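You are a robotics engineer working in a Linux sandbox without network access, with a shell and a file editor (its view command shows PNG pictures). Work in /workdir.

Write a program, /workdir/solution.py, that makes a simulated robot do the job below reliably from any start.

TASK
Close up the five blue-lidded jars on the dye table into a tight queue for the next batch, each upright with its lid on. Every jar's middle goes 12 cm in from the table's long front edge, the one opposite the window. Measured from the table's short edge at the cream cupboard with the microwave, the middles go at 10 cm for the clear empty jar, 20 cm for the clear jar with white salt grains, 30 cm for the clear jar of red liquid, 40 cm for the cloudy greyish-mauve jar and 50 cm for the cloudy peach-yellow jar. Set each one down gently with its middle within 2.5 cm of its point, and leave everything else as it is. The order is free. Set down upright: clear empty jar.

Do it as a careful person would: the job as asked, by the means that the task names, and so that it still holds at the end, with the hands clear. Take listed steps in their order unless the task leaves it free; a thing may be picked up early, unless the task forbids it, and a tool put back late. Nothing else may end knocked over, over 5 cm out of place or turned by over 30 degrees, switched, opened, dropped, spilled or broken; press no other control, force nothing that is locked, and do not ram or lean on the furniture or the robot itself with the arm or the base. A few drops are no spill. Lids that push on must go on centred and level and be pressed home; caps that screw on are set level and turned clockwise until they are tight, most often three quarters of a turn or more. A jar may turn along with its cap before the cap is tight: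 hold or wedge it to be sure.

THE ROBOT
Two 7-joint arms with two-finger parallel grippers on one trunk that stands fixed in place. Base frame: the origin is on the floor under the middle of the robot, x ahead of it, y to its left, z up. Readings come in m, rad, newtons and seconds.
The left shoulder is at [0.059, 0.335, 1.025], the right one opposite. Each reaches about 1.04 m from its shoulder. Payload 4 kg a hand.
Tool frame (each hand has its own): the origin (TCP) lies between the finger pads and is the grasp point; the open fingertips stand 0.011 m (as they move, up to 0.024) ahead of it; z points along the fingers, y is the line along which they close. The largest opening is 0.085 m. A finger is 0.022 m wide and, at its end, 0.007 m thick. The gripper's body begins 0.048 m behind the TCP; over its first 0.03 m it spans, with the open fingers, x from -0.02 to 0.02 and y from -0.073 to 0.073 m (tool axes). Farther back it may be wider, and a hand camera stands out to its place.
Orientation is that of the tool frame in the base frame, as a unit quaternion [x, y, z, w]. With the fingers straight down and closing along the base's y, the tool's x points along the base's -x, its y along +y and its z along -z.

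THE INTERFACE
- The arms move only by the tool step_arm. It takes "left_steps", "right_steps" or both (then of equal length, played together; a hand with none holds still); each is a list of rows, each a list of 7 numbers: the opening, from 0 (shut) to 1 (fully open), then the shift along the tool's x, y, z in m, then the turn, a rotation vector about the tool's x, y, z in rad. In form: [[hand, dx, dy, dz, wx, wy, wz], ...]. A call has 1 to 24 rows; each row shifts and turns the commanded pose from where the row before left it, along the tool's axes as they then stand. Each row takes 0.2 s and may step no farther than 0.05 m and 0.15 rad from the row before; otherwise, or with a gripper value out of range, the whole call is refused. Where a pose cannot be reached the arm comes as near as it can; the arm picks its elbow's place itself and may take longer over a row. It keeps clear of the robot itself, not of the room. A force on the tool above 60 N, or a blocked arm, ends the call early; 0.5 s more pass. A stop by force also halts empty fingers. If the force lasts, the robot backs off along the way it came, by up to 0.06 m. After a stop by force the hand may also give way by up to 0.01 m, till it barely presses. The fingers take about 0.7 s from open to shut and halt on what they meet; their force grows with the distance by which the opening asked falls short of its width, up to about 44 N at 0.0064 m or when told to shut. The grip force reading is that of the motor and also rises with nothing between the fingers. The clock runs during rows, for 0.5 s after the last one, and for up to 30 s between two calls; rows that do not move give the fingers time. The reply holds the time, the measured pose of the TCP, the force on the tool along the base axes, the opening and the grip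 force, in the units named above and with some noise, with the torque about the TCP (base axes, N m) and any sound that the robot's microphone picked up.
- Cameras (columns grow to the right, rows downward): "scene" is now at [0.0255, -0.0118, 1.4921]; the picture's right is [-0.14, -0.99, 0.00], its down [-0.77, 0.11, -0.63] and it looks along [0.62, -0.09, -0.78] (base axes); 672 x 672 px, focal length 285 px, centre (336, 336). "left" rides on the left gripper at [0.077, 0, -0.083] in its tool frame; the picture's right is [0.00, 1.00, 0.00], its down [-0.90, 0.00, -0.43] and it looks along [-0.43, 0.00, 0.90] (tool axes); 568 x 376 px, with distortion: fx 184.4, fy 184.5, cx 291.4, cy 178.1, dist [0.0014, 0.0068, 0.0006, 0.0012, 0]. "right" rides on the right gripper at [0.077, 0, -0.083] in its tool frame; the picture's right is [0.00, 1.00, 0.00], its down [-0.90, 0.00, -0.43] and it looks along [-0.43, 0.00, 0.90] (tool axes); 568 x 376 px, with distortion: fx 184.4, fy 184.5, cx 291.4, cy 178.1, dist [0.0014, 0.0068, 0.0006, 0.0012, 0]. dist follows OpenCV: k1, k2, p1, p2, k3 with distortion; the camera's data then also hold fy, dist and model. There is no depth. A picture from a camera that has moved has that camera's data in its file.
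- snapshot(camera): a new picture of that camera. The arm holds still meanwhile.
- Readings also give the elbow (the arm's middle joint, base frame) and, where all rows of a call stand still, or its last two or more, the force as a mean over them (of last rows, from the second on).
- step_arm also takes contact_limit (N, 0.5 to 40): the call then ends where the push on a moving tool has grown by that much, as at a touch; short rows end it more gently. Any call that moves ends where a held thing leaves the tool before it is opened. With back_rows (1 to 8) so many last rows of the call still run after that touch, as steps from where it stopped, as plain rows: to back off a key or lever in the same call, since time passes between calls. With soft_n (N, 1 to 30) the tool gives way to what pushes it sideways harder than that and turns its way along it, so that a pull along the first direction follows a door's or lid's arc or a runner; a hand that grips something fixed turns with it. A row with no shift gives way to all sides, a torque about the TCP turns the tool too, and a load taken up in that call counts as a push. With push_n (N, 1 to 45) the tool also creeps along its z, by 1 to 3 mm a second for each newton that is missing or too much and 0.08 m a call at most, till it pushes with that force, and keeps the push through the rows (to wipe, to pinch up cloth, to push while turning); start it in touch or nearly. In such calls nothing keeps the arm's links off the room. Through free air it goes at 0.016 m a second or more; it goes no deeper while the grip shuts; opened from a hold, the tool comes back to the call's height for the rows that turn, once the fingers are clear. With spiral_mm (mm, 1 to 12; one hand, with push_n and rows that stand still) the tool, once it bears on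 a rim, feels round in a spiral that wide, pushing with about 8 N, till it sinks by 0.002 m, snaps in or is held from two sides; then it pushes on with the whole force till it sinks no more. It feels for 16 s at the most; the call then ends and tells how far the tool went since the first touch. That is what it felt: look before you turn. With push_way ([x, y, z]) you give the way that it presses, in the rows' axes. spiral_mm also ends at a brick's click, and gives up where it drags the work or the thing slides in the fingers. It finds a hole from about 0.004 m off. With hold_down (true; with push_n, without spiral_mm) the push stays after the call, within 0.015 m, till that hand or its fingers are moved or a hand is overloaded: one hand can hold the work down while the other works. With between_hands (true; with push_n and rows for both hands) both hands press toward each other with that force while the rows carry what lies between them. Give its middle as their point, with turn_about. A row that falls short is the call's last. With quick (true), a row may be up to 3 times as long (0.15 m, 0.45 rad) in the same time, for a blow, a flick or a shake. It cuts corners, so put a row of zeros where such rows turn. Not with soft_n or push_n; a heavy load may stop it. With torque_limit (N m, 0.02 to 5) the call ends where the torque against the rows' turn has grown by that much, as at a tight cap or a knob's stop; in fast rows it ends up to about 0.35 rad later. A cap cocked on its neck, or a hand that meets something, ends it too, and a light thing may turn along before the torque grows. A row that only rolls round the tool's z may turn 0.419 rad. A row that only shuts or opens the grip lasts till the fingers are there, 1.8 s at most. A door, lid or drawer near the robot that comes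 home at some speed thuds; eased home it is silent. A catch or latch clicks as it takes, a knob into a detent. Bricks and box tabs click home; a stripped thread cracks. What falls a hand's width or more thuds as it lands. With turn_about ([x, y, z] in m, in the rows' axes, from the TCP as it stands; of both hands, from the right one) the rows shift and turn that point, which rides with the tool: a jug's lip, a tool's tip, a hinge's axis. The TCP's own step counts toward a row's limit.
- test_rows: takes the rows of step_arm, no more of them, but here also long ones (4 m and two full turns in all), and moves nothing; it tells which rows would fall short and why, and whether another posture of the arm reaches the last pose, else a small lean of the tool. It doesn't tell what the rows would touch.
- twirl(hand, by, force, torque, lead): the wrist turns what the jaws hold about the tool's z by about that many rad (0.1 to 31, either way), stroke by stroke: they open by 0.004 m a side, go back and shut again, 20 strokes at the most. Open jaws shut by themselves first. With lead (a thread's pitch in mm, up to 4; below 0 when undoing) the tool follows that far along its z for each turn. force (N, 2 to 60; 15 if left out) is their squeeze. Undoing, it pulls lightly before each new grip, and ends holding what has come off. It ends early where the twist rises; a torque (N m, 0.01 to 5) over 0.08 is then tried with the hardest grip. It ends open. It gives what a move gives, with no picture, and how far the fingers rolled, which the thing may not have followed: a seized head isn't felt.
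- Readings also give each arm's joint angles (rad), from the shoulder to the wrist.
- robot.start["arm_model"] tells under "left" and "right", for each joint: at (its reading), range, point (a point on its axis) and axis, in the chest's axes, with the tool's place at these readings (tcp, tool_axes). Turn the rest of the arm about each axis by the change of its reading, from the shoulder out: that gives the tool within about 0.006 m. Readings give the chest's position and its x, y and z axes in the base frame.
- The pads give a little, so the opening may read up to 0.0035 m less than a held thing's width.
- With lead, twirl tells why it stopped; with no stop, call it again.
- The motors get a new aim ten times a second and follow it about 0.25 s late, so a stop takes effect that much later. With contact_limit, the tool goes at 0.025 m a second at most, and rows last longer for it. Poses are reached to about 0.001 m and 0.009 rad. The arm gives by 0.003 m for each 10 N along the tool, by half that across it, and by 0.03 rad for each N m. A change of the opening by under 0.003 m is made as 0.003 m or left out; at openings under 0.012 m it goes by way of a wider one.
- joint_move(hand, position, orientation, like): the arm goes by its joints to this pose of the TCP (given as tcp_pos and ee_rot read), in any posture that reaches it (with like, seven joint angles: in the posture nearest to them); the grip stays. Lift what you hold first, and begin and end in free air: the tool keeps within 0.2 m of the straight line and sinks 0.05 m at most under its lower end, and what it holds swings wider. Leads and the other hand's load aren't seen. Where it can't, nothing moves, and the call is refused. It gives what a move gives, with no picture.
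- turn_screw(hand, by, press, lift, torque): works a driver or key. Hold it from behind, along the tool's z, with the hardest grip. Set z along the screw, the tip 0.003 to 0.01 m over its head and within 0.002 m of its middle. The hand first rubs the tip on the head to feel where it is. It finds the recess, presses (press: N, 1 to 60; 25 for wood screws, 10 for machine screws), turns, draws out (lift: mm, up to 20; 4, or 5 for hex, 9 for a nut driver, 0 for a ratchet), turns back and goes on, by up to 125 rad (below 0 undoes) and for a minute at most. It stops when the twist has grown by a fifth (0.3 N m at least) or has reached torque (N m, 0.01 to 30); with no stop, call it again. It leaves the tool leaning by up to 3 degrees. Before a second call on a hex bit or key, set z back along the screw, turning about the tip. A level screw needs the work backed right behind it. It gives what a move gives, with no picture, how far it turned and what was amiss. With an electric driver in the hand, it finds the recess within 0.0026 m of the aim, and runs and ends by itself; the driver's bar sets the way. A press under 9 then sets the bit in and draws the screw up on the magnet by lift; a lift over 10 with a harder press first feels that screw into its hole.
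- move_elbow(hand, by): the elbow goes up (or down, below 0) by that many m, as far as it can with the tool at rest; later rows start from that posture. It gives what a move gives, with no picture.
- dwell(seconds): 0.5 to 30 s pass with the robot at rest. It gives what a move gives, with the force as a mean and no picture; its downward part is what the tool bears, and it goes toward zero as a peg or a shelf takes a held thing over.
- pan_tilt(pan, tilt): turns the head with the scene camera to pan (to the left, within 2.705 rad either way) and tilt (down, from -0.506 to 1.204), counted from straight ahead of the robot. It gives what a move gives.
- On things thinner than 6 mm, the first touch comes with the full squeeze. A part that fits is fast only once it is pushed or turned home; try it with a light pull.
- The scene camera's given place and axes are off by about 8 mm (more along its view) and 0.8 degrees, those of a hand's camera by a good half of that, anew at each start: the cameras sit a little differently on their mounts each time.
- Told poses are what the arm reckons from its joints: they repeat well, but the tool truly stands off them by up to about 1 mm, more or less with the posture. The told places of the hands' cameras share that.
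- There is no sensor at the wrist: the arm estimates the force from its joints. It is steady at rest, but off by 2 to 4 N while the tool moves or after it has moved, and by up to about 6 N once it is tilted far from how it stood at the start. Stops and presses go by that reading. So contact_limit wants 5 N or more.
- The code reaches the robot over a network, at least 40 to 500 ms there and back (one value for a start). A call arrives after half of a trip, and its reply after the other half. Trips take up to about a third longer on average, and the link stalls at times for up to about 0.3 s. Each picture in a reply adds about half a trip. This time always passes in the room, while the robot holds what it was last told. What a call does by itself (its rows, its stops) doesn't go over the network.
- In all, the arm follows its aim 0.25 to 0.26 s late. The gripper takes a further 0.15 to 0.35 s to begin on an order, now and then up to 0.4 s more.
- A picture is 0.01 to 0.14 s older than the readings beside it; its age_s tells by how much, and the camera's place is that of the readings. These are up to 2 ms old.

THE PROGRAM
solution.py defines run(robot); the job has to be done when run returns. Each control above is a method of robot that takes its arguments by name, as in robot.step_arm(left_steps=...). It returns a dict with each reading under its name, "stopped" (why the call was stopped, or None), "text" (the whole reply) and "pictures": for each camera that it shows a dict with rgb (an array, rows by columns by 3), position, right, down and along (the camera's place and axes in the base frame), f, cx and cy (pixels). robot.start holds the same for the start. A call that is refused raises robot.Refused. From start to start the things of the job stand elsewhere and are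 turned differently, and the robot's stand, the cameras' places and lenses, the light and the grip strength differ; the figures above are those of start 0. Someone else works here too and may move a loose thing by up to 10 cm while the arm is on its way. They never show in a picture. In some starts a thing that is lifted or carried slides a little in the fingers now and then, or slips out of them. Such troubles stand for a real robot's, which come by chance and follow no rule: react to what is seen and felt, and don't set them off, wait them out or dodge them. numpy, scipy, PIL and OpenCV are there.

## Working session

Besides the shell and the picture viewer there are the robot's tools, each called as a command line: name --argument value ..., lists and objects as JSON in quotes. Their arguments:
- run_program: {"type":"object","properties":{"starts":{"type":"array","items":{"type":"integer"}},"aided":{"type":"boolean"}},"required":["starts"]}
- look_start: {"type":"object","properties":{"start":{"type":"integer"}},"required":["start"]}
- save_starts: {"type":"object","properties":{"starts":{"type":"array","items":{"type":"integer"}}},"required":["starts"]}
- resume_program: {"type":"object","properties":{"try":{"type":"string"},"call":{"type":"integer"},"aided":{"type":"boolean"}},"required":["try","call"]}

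Start 0 reads:
time: 0.0
left_tcp_pos: [0.4833, 0.2503, 1.0111]
left_ee_rot: [0.0, 1.0, 0.0, 0.001]
left_ft_force: [0.0, 0.0, 0.0]
left_moment: [0.0, 0.0, 0.0]
left_gripper_width: 0.0853
left_finger_force: 0.1
left_joint angles: [-0.141, 0.361, -0.456, 1.571, 0.164, 1.246, 2.8]
left_elbow: [0.2041, 0.3569, 1.4189]
right_tcp_pos: [0.4295, -0.163, 1.0725]
right_ee_rot: [-0.001, 1.0, 0.0, 0.0]
right_ft_force: [0.0, 0.0, 0.0]
right_moment: [0.0, 0.0, 0.0]
right_gripper_width: 0.0853
right_finger_force: 0.1
right_joint angles: [-0.143, 0.316, -0.78, 1.491, 0.223, 1.426, 2.499]
right_elbow: [0.1841, -0.3549, 1.426]
chest position: [0.0003, -0.0001, 1.0246]
chest axes: [[1.0, -0.0002, 0.0], [0.0002, 1.0, 0.0], [0.0, 0.0, 1.0]]
head pan, tilt: [-0.143, 0.895]
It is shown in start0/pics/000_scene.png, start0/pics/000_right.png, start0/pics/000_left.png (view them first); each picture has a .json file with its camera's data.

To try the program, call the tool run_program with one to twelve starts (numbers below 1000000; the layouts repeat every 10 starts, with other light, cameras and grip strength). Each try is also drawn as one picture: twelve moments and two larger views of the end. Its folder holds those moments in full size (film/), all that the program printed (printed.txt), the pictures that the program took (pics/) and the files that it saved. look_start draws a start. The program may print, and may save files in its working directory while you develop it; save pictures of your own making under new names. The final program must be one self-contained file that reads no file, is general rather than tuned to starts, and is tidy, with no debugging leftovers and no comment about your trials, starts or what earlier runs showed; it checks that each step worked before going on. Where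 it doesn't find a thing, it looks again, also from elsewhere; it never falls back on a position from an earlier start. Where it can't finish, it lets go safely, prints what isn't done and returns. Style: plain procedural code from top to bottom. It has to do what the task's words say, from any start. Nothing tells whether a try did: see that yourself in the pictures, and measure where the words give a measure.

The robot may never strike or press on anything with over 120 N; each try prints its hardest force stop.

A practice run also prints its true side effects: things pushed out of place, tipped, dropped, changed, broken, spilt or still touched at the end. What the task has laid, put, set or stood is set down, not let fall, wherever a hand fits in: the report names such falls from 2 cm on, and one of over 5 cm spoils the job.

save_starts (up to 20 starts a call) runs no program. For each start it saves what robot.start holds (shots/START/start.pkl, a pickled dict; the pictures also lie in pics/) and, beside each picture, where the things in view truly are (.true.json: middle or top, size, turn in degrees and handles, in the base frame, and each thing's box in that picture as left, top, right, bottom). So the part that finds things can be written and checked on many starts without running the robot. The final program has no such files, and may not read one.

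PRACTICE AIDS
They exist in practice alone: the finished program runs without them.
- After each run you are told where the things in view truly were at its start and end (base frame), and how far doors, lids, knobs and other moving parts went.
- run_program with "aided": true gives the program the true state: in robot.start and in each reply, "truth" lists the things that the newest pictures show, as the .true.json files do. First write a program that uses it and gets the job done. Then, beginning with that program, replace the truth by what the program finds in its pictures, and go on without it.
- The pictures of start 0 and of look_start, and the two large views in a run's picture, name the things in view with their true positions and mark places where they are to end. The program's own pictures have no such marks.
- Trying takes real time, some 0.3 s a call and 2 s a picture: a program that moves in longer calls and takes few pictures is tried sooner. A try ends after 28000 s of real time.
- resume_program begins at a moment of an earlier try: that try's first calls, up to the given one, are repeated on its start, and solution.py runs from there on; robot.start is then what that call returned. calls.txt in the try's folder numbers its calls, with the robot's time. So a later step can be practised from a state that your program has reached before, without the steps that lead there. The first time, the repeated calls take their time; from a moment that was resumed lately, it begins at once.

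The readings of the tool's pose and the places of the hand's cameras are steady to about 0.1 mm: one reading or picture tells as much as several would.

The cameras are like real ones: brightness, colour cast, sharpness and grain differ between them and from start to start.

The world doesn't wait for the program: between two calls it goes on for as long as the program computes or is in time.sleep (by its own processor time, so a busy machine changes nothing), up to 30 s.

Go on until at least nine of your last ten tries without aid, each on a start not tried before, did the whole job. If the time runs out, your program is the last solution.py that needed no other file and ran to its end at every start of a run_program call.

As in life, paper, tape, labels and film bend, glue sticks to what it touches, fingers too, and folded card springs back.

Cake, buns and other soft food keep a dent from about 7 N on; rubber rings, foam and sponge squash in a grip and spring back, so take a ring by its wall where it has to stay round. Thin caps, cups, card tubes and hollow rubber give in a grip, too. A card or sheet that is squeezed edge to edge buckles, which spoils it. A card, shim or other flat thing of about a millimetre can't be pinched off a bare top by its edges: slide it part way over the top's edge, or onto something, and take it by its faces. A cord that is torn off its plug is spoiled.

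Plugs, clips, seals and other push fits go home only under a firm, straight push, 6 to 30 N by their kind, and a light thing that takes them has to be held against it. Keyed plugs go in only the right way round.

```bash
cd /workdir; ls -laR . | head -50; cat start0/pics/*.json; nproc; python3 -c "import numpy, scipy, cv2, sys; print(numpy.__version__, scipy.__version__, cv2.__version__, sys.version)"; pip list 2>/dev/null
```

```text
.:
total 16
drwxr-xr-x  4 agent agent 4096 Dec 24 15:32 .
drwxr-xr-x 22 root  root  4096 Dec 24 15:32 ..
drwxr-xr-x  2 agent agent 4096 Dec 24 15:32 pics
drwxr-xr-x  3 agent agent 4096 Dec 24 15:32 start0

./pics:
total 8
drwxr-xr-x 2 agent agent 4096 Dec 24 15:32 .
drwxr-xr-x 4 agent agent 4096 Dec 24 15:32 ..

./start0:
total 12
drwxr-xr-x 3 agent agent 4096 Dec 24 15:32 .
drwxr-xr-x 4 agent agent 4096 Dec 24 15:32 ..
drwxr-xr-x 2 agent agent 4096 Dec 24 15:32 pics

./start0/pics:
total 1188
drwxr-xr-x 2 agent agent   4096 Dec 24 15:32 .
drwxr-xr-x 3 agent agent   4096 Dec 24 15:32 ..
-rw-r--r-- 1 agent agent    274 Jan  1  1970 000_left.json
-rw-r--r-- 1 agent agent 292790 Jan  1  1970 000_left.png
-rw-r--r-- 1 agent agent    273 Jan  1  1970 000_right.json
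-rw-r--r-- 1 agent agent 288350 Jan  1  1970 000_right.png
-rw-r--r-- 1 agent agent    198 Jan  1  1970 000_scene.json
-rw-r--r-- 1 agent agent 608997 Jan  1  1970 000_scene.png
{"position": [0.4065, 0.2512, 1.0945], "right": [-0.0011, 1.0, -0.0021], "down": [0.9016, 0.0019, 0.4325], "along": [0.4325, -0.0014, -0.9016], "f": 184.4, "cx": 291.4, "cy": 178.1, "fy": 184.5, "dist": [0.0014, 0.0068, 0.0006, 0.0012, 0], "model": "radial", "age_s": 0.023}{"position": [0.3525, -0.1635, 1.1551], "right": [-0.0019, 1.0, -0.002], "down": [0.9022, 0.0026, 0.4315], "along": [0.4315, -0.001, -0.9022], "f": 184.4, "cx": 291.4, "cy": 178.1, "fy": 184.5, "dist": [0.0014, 0.0068, 0.0006, 0.0012, 0], "model": "radial", "age_s": 0.029}{"position": [0.0255, -0.0118, 1.4921], "right": [-0.1435, -0.9896, 0.0], "down": [-0.7719, 0.1119, -0.6258], "along": [0.6193, -0.0898, -0.78], "f": 285.1, "cx": 336.0, "cy": 336.0, "age_s": 0.052}2
2.3.5 1.16.1 4.12.0 3.13.15 (main, Aug  5 2026, 12:25:43) [GCC 15.3.0]
```

View /workdir/start0/pics/000_scene.png

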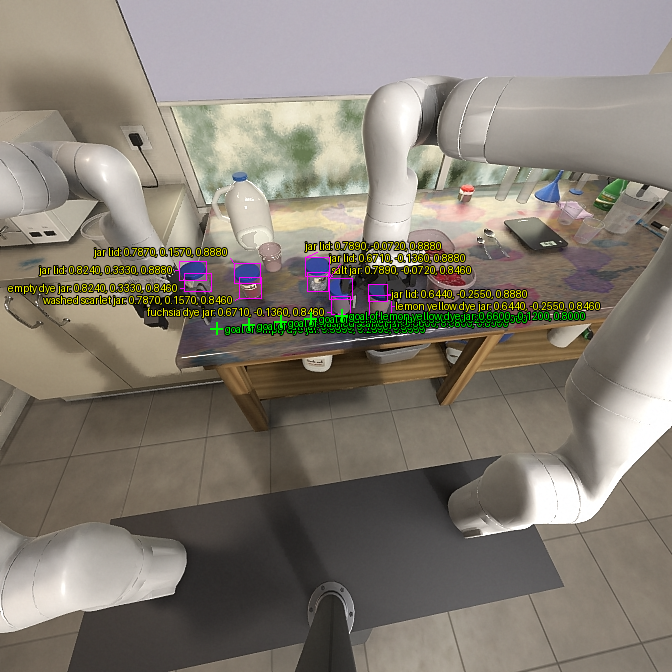

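View /workdir/start0/pics/000_left.png

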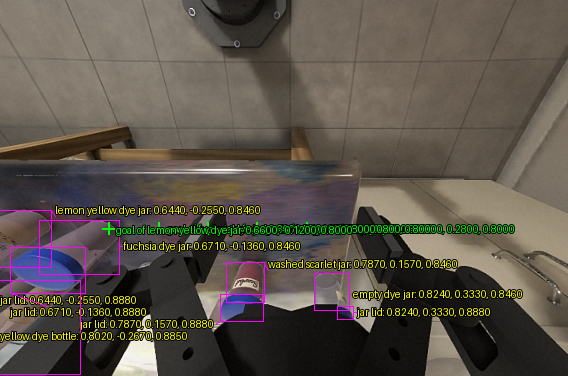

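View /workdir/start0/pics/000_right.png

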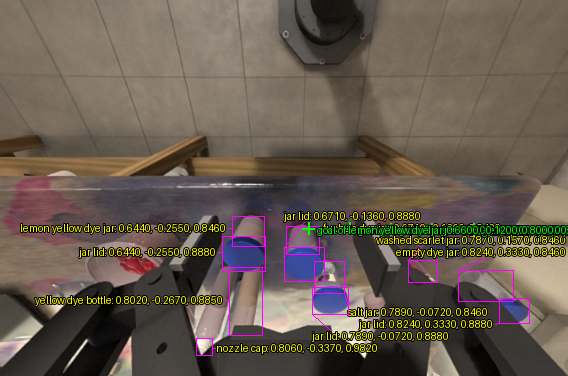

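save_starts --starts '[0,1,2,3,4,5,6,7,8,9,10,11,12,13,14,15,16,17,18,19]'

```text
shots/0: start.pkl, pics/000_scene.true.json, pics/000_right.true.json, pics/000_left.true.json
shots/1: start.pkl, pics/000_scene.true.json, pics/000_right.true.json, pics/000_left.true.json
shots/2: start.pkl, pics/000_scene.true.json, pics/000_right.true.json, pics/000_left.true.json
shots/3: start.pkl, pics/000_scene.true.json, pics/000_right.true.json, pics/000_left.true.json
shots/4: start.pkl, pics/000_scene.true.json, pics/000_right.true.json, pics/000_left.true.json
shots/5: start.pkl, pics/000_scene.true.json, pics/000_right.true.json, pics/000_left.true.json
shots/6: start.pkl, pics/000_scene.true.json, pics/000_right.true.json, pics/000_left.true.json
shots/7: start.pkl, pics/000_scene.true.json, pics/000_right.true.json, pics/000_left.true.json
shots/8: start.pkl, pics/000_scene.true.json, pics/000_right.true.json, pics/000_left.true.json
shots/9: start.pkl, pics/000_scene.true.json, pics/000_right.true.json, pics/000_left.true.json
shots/10: start.pkl, pics/000_scene.true.json, pics/000_right.true.json, pics/000_left.true.json
shots/11: start.pkl, pics/000_scene.true.json, pics/000_right.true.json, pics/000_left.true.json
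shots/12: start.pkl, pics/000_scene.true.json, pics/000_right.true.json, pics/000_left.true.json
shots/13: start.pkl, pics/000_scene.true.json, pics/000_right.true.json, pics/000_left.true.json
shots/14: start.pkl, pics/000_scene.true.json, pics/000_right.true.json, pics/000_left.true.json
shots/15: start.pkl, pics/000_scene.true.json, pics/000_right.true.json, pics/000_left.true.json
shots/16: start.pkl, pics/000_scene.true.json, pics/000_right.true.json, pics/000_left.true.json
shots/17: start.pkl, pics/000_scene.true.json, pics/000_right.true.json, pics/000_left.true.json
shots/18: start.pkl, pics/000_scene.true.json, pics/000_right.true.json, pics/000_left.true.json
shots/19: start.pkl, pics/000_scene.true.json, pics/000_right.true.json, pics/000_left.true.json
```

```bash
cd /workdir; ls shots/0 shots/0/pics; cat shots/0/pics/000_scene.true.json; echo; python3 -c "
import pickle
d=pickle.load(open('shots/0/start.pkl','rb'))
for k,v in d.items():
    if k=='pictures':
        for c,p in v.items(): print(c,{a:(b.shape if hasattr(b,'shape') and a=='rgb' else b) for a,b in p.items()})
    else: print(k,repr(v))
"
```

```text
shots/0:
pics
start.pkl

shots/0/pics:
000_left.json
000_left.png
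000_left.true.json
000_right.json
000_right.png
000_right.true.json
000_scene.json
000_scene.png
000_scene.true.json
{"time_s": 0.0, "things": [{"name": "empty dye jar", "centre": [0.824, 0.333, 0.846], "size": [0.074, 0.073, 0.092], "yaw": -155.0, "tilt": 0, "foot_top_z": [0.8, 0.892], "box": [184, 273, 211, 291]}, {"name": "dyeing area", "top": [0.91, -0.14, 0.8], "size": [0.96, 0.66], "yaw": -90.0}, {"name": "salt jar", "centre": [0.789, -0.072, 0.846], "size": [0.074, 0.073, 0.092], "yaw": -68.0, "tilt": 0, "foot_top_z": [0.8, 0.892], "box": [307, 272, 328, 291]}, {"name": "washed scarlet jar", "centre": [0.787, 0.157, 0.846], "size": [0.074, 0.073, 0.092], "yaw": -96.0, "tilt": 0, "foot_top_z": [0.8, 0.892], "box": [239, 277, 261, 298]}, {"name": "fuchsia dye jar", "centre": [0.671, -0.136, 0.846], "size": [0.074, 0.073, 0.092], "yaw": 135.0, "tilt": 0, "foot_top_z": [0.8, 0.892], "box": [331, 296, 350, 314]}, {"name": "lemon yellow dye jar", "centre": [0.644, -0.255, 0.846], "size": [0.074, 0.073, 0.092], "yaw": -176.0, "tilt": 0, "foot_top_z": [0.8, 0.892], "box": [369, 295, 391, 316]}, {"name": "jar lid", "centre": [0.644, -0.255, 0.888], "size": [0.081, 0.08, 0.014], "yaw": -176.0, "tilt": 0, "foot_top_z": [0.881, 0.895], "box": [368, 284, 387, 301]}, {"name": "jar lid", "centre": [0.671, -0.136, 0.888], "size": [0.081, 0.08, 0.014], "yaw": 135.0, "tilt": 0, "foot_top_z": [0.881, 0.895], "box": [329, 278, 352, 299]}, {"name": "jar lid", "centre": [0.787, 0.157, 0.888], "size": [0.081, 0.08, 0.014], "yaw": -96.0, "tilt": 0, "foot_top_z": [0.881, 0.895], "box": [234, 263, 260, 283]}, {"name": "jar lid", "centre": [0.824, 0.333, 0.888], "size": [0.081, 0.08, 0.014], "yaw": -155.0, "tilt": 0, "foot_top_z": [0.881, 0.895], "box": [179, 261, 206, 280]}, {"name": "jar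 lid", "centre": [0.789, -0.072, 0.888], "size": [0.081, 0.08, 0.014], "yaw": -68.0, "tilt": 0, "foot_top_z": [0.881, 0.895], "box": [305, 257, 329, 276]}, {"name": "nozzle cap", "centre": [0.806, -0.337, 0.982], "size": [0.032, 0.032, 0.047], "yaw": -90.0, "tilt": 0, "foot_top_z": [0.958, 1.005]}, {"name": "yellow dye bottle", "centre": [0.802, -0.267, 0.885], "size": [0.049, 0.049, 0.17], "yaw": -90.0, "tilt": 0, "foot_top_z": [0.8, 0.97]}]}
stopped None
text 'time: 0.0\nleft_tcp_pos: [0.4833, 0.2503, 1.0111]\nleft_ee_rot: [0.0, 1.0, 0.0, 0.001]\nleft_ft_force: [0.0, 0.0, 0.0]\nleft_moment: [0.0, 0.0, 0.0]\nleft_gripper_width: 0.0853\nleft_finger_force: 0.1\nleft_joint angles: [-0.141, 0.361, -0.456, 1.571, 0.164, 1.246, 2.8]\nleft_elbow: [0.2041, 0.3569, 1.4189]\nright_tcp_pos: [0.4295, -0.163, 1.0725]\nright_ee_rot: [-0.001, 1.0, 0.0, 0.0]\nright_ft_force: [0.0, 0.0, 0.0]\nright_moment: [0.0, 0.0, 0.0]\nright_gripper_width: 0.0853\nright_finger_force: 0.1\nright_joint angles: [-0.143, 0.316, -0.78, 1.491, 0.223, 1.426, 2.499]\nright_elbow: [0.1841, -0.3549, 1.426]\nchest position: [0.0003, -0.0001, 1.0246]\nchest axes: [[1.0, -0.0002, 0.0], [0.0002, 1.0, 0.0], [0.0, 0.0, 1.0]]\nhead pan, tilt: [-0.143, 0.895]'
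time 0.0
left_tcp_pos [0.4833, 0.2503, 1.0111]
left_ee_rot [0.0, 1.0, 0.0, 0.001]
left_ft_force [0.0, 0.0, 0.0]
left_moment [0.0, 0.0, 0.0]
left_gripper_width 0.0853
left_finger_force 0.1
left_joint angles [-0.141, 0.361, -0.456, 1.571, 0.164, 1.246, 2.8]
left_elbow [0.2041, 0.3569, 1.4189]
right_tcp_pos [0.4295, -0.163, 1.0725]
right_ee_rot [-0.001, 1.0, 0.0, 0.0]
right_ft_force [0.0, 0.0, 0.0]
right_moment [0.0, 0.0, 0.0]
right_gripper_width 0.0853
right_finger_force 0.1
right_joint angles [-0.143, 0.316, -0.78, 1.491, 0.223, 1.426, 2.499]
right_elbow [0.1841, -0.3549, 1.426]
chest position [0.0003, -0.0001, 1.0246]
chest axes [[1.0, -0.0002, 0.0], [0.0002, 1.0, 0.0], [0.0, 0.0, 1.0]]
head pan, tilt [-0.143, 0.895]
scene {'position': array([ 0.0255, -0.0118,  1.4921]), 'right': array([-0.1435, -0.9896,  0.    ]), 'down': array([-0.7719,  0.1119, -0.6258]), 'along': array([ 0.6193, -0.0898, -0.78  ]), 'f': 285.1, 'cx': 336.0, 'cy': 336.0, 'age_s': 0.052, 'rgb': (672, 672, 3)}
right {'position': array([ 0.3525, -0.1635,  1.1551]), 'right': array([-0.0019,  1.    , -0.002 ]), 'down': array([0.9022, 0.0026, 0.4315]), 'along': array([ 0.4315, -0.001 , -0.9022]), 'f': 184.4, 'cx': 291.4, 'cy': 178.1, 'fy': 184.5, 'dist': array([0.0014, 0.0068, 0.0006, 0.0012, 0.    ]), 'model': 'radial', 'age_s': 0.029, 'rgb': (376, 568, 3)}
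left {'position': array([0.4065, 0.2512, 1.0945]), 'right': array([-0.0011,  1.    , -0.0021]), 'down': array([0.9016, 0.0019, 0.4325]), 'along': array([ 0.4325, -0.0014, -0.9016]), 'f': 184.4, 'cx': 291.4, 'cy': 178.1, 'fy': 184.5, 'dist': array([0.0014, 0.0068, 0.0006, 0.0012, 0.    ]), 'model': 'radial', 'age_s': 0.023, 'rgb': (376, 568, 3)}
arm_model {'left': {'at': [-0.14172, 0.36076, -0.45571, 1.57149, 0.16441, 1.24564, 2.80021], 'range': [[-3.05433, 3.05433], [-2.19911, 2.19911], [-3.05433, 3.05433], [0.03491, 2.53073], [-3.05433, 3.05433], [-2.04204, 2.04204], [-3.05433, 3.05433]], 'point': [[0.06, 0.33, -0.1284], [0.0592, 0.3353, 0.0], [0.1318, 0.3521, 0.1968], [0.2036, 0.3566, 0.3947], [0.388, 0.2845, 0.3295], [0.4826, 0.2507, 0.2958], [0.4829, 0.2504, 0.1284]], 'axis': [[0.0, 0.0, -1.0], [-0.1413, 0.99, 0.0], [0.3494, 0.0499, 0.9356], [0.2808, 0.9471, -0.1553], [0.8936, -0.3171, -0.3176], [0.3343, 0.9425, -0.0001], [0.0018, -0.0008, -1.0]], 'slides': [False, False, False, False, False, False, False], 'tcp': [0.4831, 0.2503, -0.0137], 'tool_axes': [[-1.0, -0.0004, -0.0018], [-0.0004, 1.0, -0.0008], [0.0018, -0.0008, -1.0]]}, 'right': {'at': [-0.14259, 0.31625, -0.77946, 1.49103, 0.22358, 1.42541, 2.49844], 'range': [[-3.05433, 3.05433], [-2.19911, 2.19911], [-3.05433, 3.05433], [0.03491, 2.53073], [-3.05433, 3.05433], [-2.04204, 2.04204], [-3.05433, 3.05433]], 'point': [[0.06, -0.33, -0.1284], [0.0592, -0.3353, 0.0], [0.1231, -0.3509, 0.1999], [0.1843, -0.3551, 0.4013], [0.3456, -0.2262, 0.3725], [0.4293, -0.1631, 0.3572], [0.4293, -0.163, 0.1897]], 'axis': [[0.0, 0.0, 1.0], [0.1421, 0.9899, 0.0], [-0.3079, 0.0442, -0.9504], [-0.5602, 0.799, 0.2186], [-0.7911, -0.5943, 0.1448], [-0.6007, 0.7995, -0.0007], [-0.0005, 0.0005, 1.0]], 'slides': [False, False, False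, False, False, False, False], 'tcp': [0.4294, -0.1631, 0.0477], 'tool_axes': [[-1.0, -0.0013, -0.0005], [-0.0013, 1.0, -0.0005], [0.0005, -0.0005, -1.0]]}}
```

View /workdir/shots/0/pics/000_scene.png

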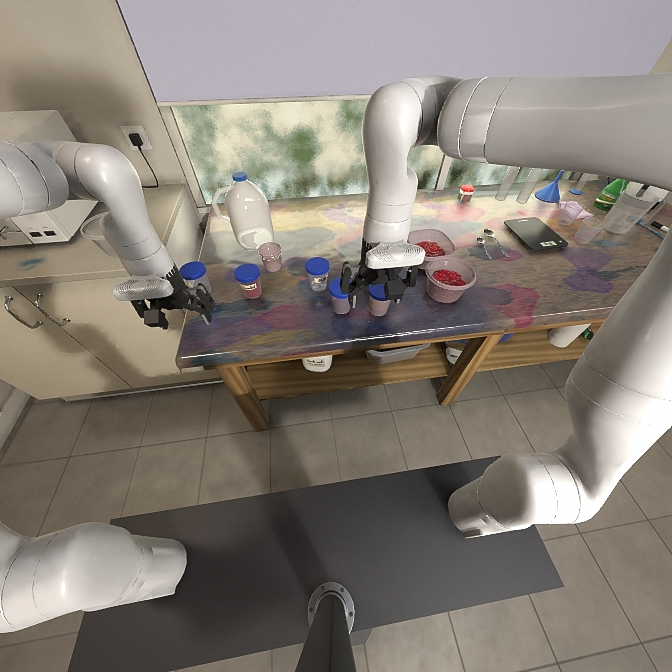

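```bash
cd /workdir; python3 -c "
import json,pickle
for s in range(20):
    d=pickle.load(open(f'shots/{s}/start.pkl','rb'))
    print('==',s,d['left_tcp_pos'],d['right_tcp_pos'],d['chest position'],d['chest axes'][0],d['head pan, tilt'], d['pictures']['scene']['f'], d['pictures']['left']['f'])
    seen={}
    for c in ['scene','left','right']:
        for t in json.load(open(f'shots/{s}/pics/000_{c}.true.json'))['things']:
            if t['name']=='jar lid':continue
            seen[t['name']]=t
    for n,t in sorted(seen.items()):
        print('   ',n,t.get('centre',t.get('top')),t['size'],t['yaw'])
"
python3 -c "
from PIL import Image
for k in range(3):
    W=Image.new('RGB',(1344,1344))
    for i in range(4):
        W.paste(Image.open(f'shots/{k*4+i}/pics/000_scene.png'),((i%2)*672,(i//2)*672))
    W.save(f'pics/m{k}.png')
"
```

```text
== 0 [0.4833, 0.2503, 1.0111] [0.4295, -0.163, 1.0725] [0.0003, -0.0001, 1.0246] [1.0, -0.0002, 0.0] [-0.143, 0.895] 285.1 184.4
    dyeing area [0.91, -0.14, 0.8] [0.96, 0.66] -90.0
    empty dye jar [0.824, 0.333, 0.846] [0.074, 0.073, 0.092] -155.0
    fuchsia dye jar [0.671, -0.136, 0.846] [0.074, 0.073, 0.092] 135.0
    lemon yellow dye jar [0.644, -0.255, 0.846] [0.074, 0.073, 0.092] -176.0
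    nozzle cap [0.806, -0.337, 0.982] [0.032, 0.032, 0.047] -90.0
    salt jar [0.789, -0.072, 0.846] [0.074, 0.073, 0.092] -68.0
    washed scarlet jar [0.787, 0.157, 0.846] [0.074, 0.073, 0.092] -96.0
    yellow dye bottle [0.802, -0.267, 0.885] [0.049, 0.049, 0.17] -90.0
== 1 [0.3352, 0.5436, 1.0799] [0.4777, -0.259, 1.0615] [-0.0001, -0.0002, 1.0248] [1.0, -0.0002, 0.0] [-0.284, 0.829] 268.0 184.4
    dyeing area [0.86, -0.19, 0.8] [0.96, 0.66] -90.0
    empty dye jar [0.784, 0.185, 0.846] [0.074, 0.073, 0.092] -9.0
    fuchsia dye bottle [0.756, -0.387, 0.885] [0.049, 0.049, 0.17] -90.0
    fuchsia dye jar [0.641, -0.293, 0.846] [0.074, 0.073, 0.092] 93.0
    lemon yellow dye jar [0.601, -0.413, 0.846] [0.074, 0.073, 0.092] -90.0
    nozzle cap [0.81, -0.345, 0.982] [0.032, 0.032, 0.047] -90.0
    red nozzle tip [0.756, -0.387, 1.003] [0.01, 0.01, 0.012] -90.0
    salt jar [0.77, -0.223, 0.846] [0.074, 0.073, 0.092] -90.0
    washed scarlet jar [0.759, -0.074, 0.846] [0.074, 0.073, 0.092] 141.0
    yellow dye bottle [0.752, -0.317, 0.885] [0.049, 0.049, 0.17] -90.0
== 2 [0.49, 0.234, 0.9977] [0.4357, -0.1475, 1.0458] [0.0001, -0.0, 1.0248] [1.0, -0.0002, 0.0] [-0.141, 0.635] 282.7 184.4
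    dyeing area [0.91, -0.09, 0.8] [0.96, 0.66] -90.0
    empty dye jar [0.807, 0.282, 0.846] [0.074, 0.073, 0.092] -142.0
    fuchsia dye bottle [0.806, -0.287, 0.885] [0.049, 0.049, 0.17] -90.0
    fuchsia dye jar [0.678, -0.136, 0.846] [0.074, 0.073, 0.092] -16.0
    lemon yellow dye jar [0.651, -0.295, 0.846] [0.074, 0.073, 0.092] -90.0
    salt jar [0.82, -0.104, 0.846] [0.074, 0.073, 0.092] -90.0
    washed scarlet jar [0.816, 0.117, 0.846] [0.074, 0.073, 0.092] -179.0
    yellow dye bottle [0.802, -0.217, 0.885] [0.049, 0.049, 0.17] -90.0
== 3 [0.4894, 0.2359, 1.0533] [0.4292, -0.1656, 1.0792] [-0.0001, -0.0, 1.0247] [1.0, 0.0, 0.0] [-0.145, 0.824] 320.6 184.4
    dyeing area [0.96, -0.14, 0.8] [0.96, 0.66] -90.0
    empty dye jar [0.88, 0.317, 0.846] [0.074, 0.073, 0.092] -90.0
    fuchsia dye jar [0.752, -0.104, 0.846] [0.074, 0.073, 0.092] 83.0
    lemon yellow dye jar [0.755, -0.221, 0.846] [0.074, 0.073, 0.092] 84.0
    nozzle cap [0.852, -0.267, 0.982] [0.032, 0.032, 0.047] -90.0
    red nozzle tip [0.852, -0.267, 1.003] [0.01, 0.01, 0.012] -90.0
    salt jar [0.874, -0.061, 0.846] [0.074, 0.073, 0.092] 169.0
    washed scarlet jar [0.851, 0.217, 0.846] [0.074, 0.073, 0.092] 104.0
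== 4 [0.3838, 0.6745, 1.0355] [0.5259, -0.1366, 1.012] [-0.0001, -0.0001, 1.0248] [1.0, -0.0002, 0.0] [-0.152, 0.794] 345.2 184.4
    dyeing area [0.91, -0.14, 0.8] [0.96, 0.66] -90.0
    empty dye jar [0.782, 0.305, 0.846] [0.074, 0.073, 0.092] -43.0
    fuchsia dye bottle [0.806, -0.337, 0.885] [0.049, 0.049, 0.17] -90.0
    fuchsia dye jar [0.708, -0.109, 0.846] [0.074, 0.073, 0.092] -2.0
    lemon yellow dye jar [0.669, -0.241, 0.846] [0.074, 0.073, 0.092] -177.0
    nozzle cap [0.86, -0.296, 0.982] [0.032, 0.032, 0.047] -90.0
    salt jar [0.809, -0.051, 0.846] [0.074, 0.073, 0.092] 7.0
    turquoise dye bottle [0.86, -0.295, 0.885] [0.049, 0.049, 0.17] -90.0
    washed scarlet jar [0.797, 0.104, 0.846] [0.074, 0.073, 0.092] -147.0
    yellow dye bottle [0.802, -0.267, 0.885] [0.049, 0.049, 0.17] -90.0
== 5 [0.4153, 0.1974, 1.0949] [0.4916, -0.2331, 1.0446] [-0.0001, -0.0001, 1.0248] [1.0, -0.0002, 0.0] [-0.143, 0.63] 347.3 184.4
    dyeing area [0.91, -0.14, 0.8] [0.96, 0.66] -90.0
    empty dye jar [0.847, 0.217, 0.846] [0.074, 0.073, 0.092] 135.0
    fuchsia dye bottle [0.806, -0.337, 0.885] [0.049, 0.049, 0.17] -90.0
    fuchsia dye jar [0.717, -0.161, 0.846] [0.074, 0.073, 0.092] 100.0
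    lemon yellow dye jar [0.706, -0.281, 0.846] [0.074, 0.073, 0.092] -129.0
    nozzle cap [0.86, -0.296, 0.982] [0.032, 0.032, 0.047] -90.0Traceback (most recent call last):
  File "<string>", line 12, in <module>
    print('   ',n,t.get('centre',t.get('top')),t['size'],t['yaw'])
                                               ~^^^^^^^^
KeyError: 'size'
```

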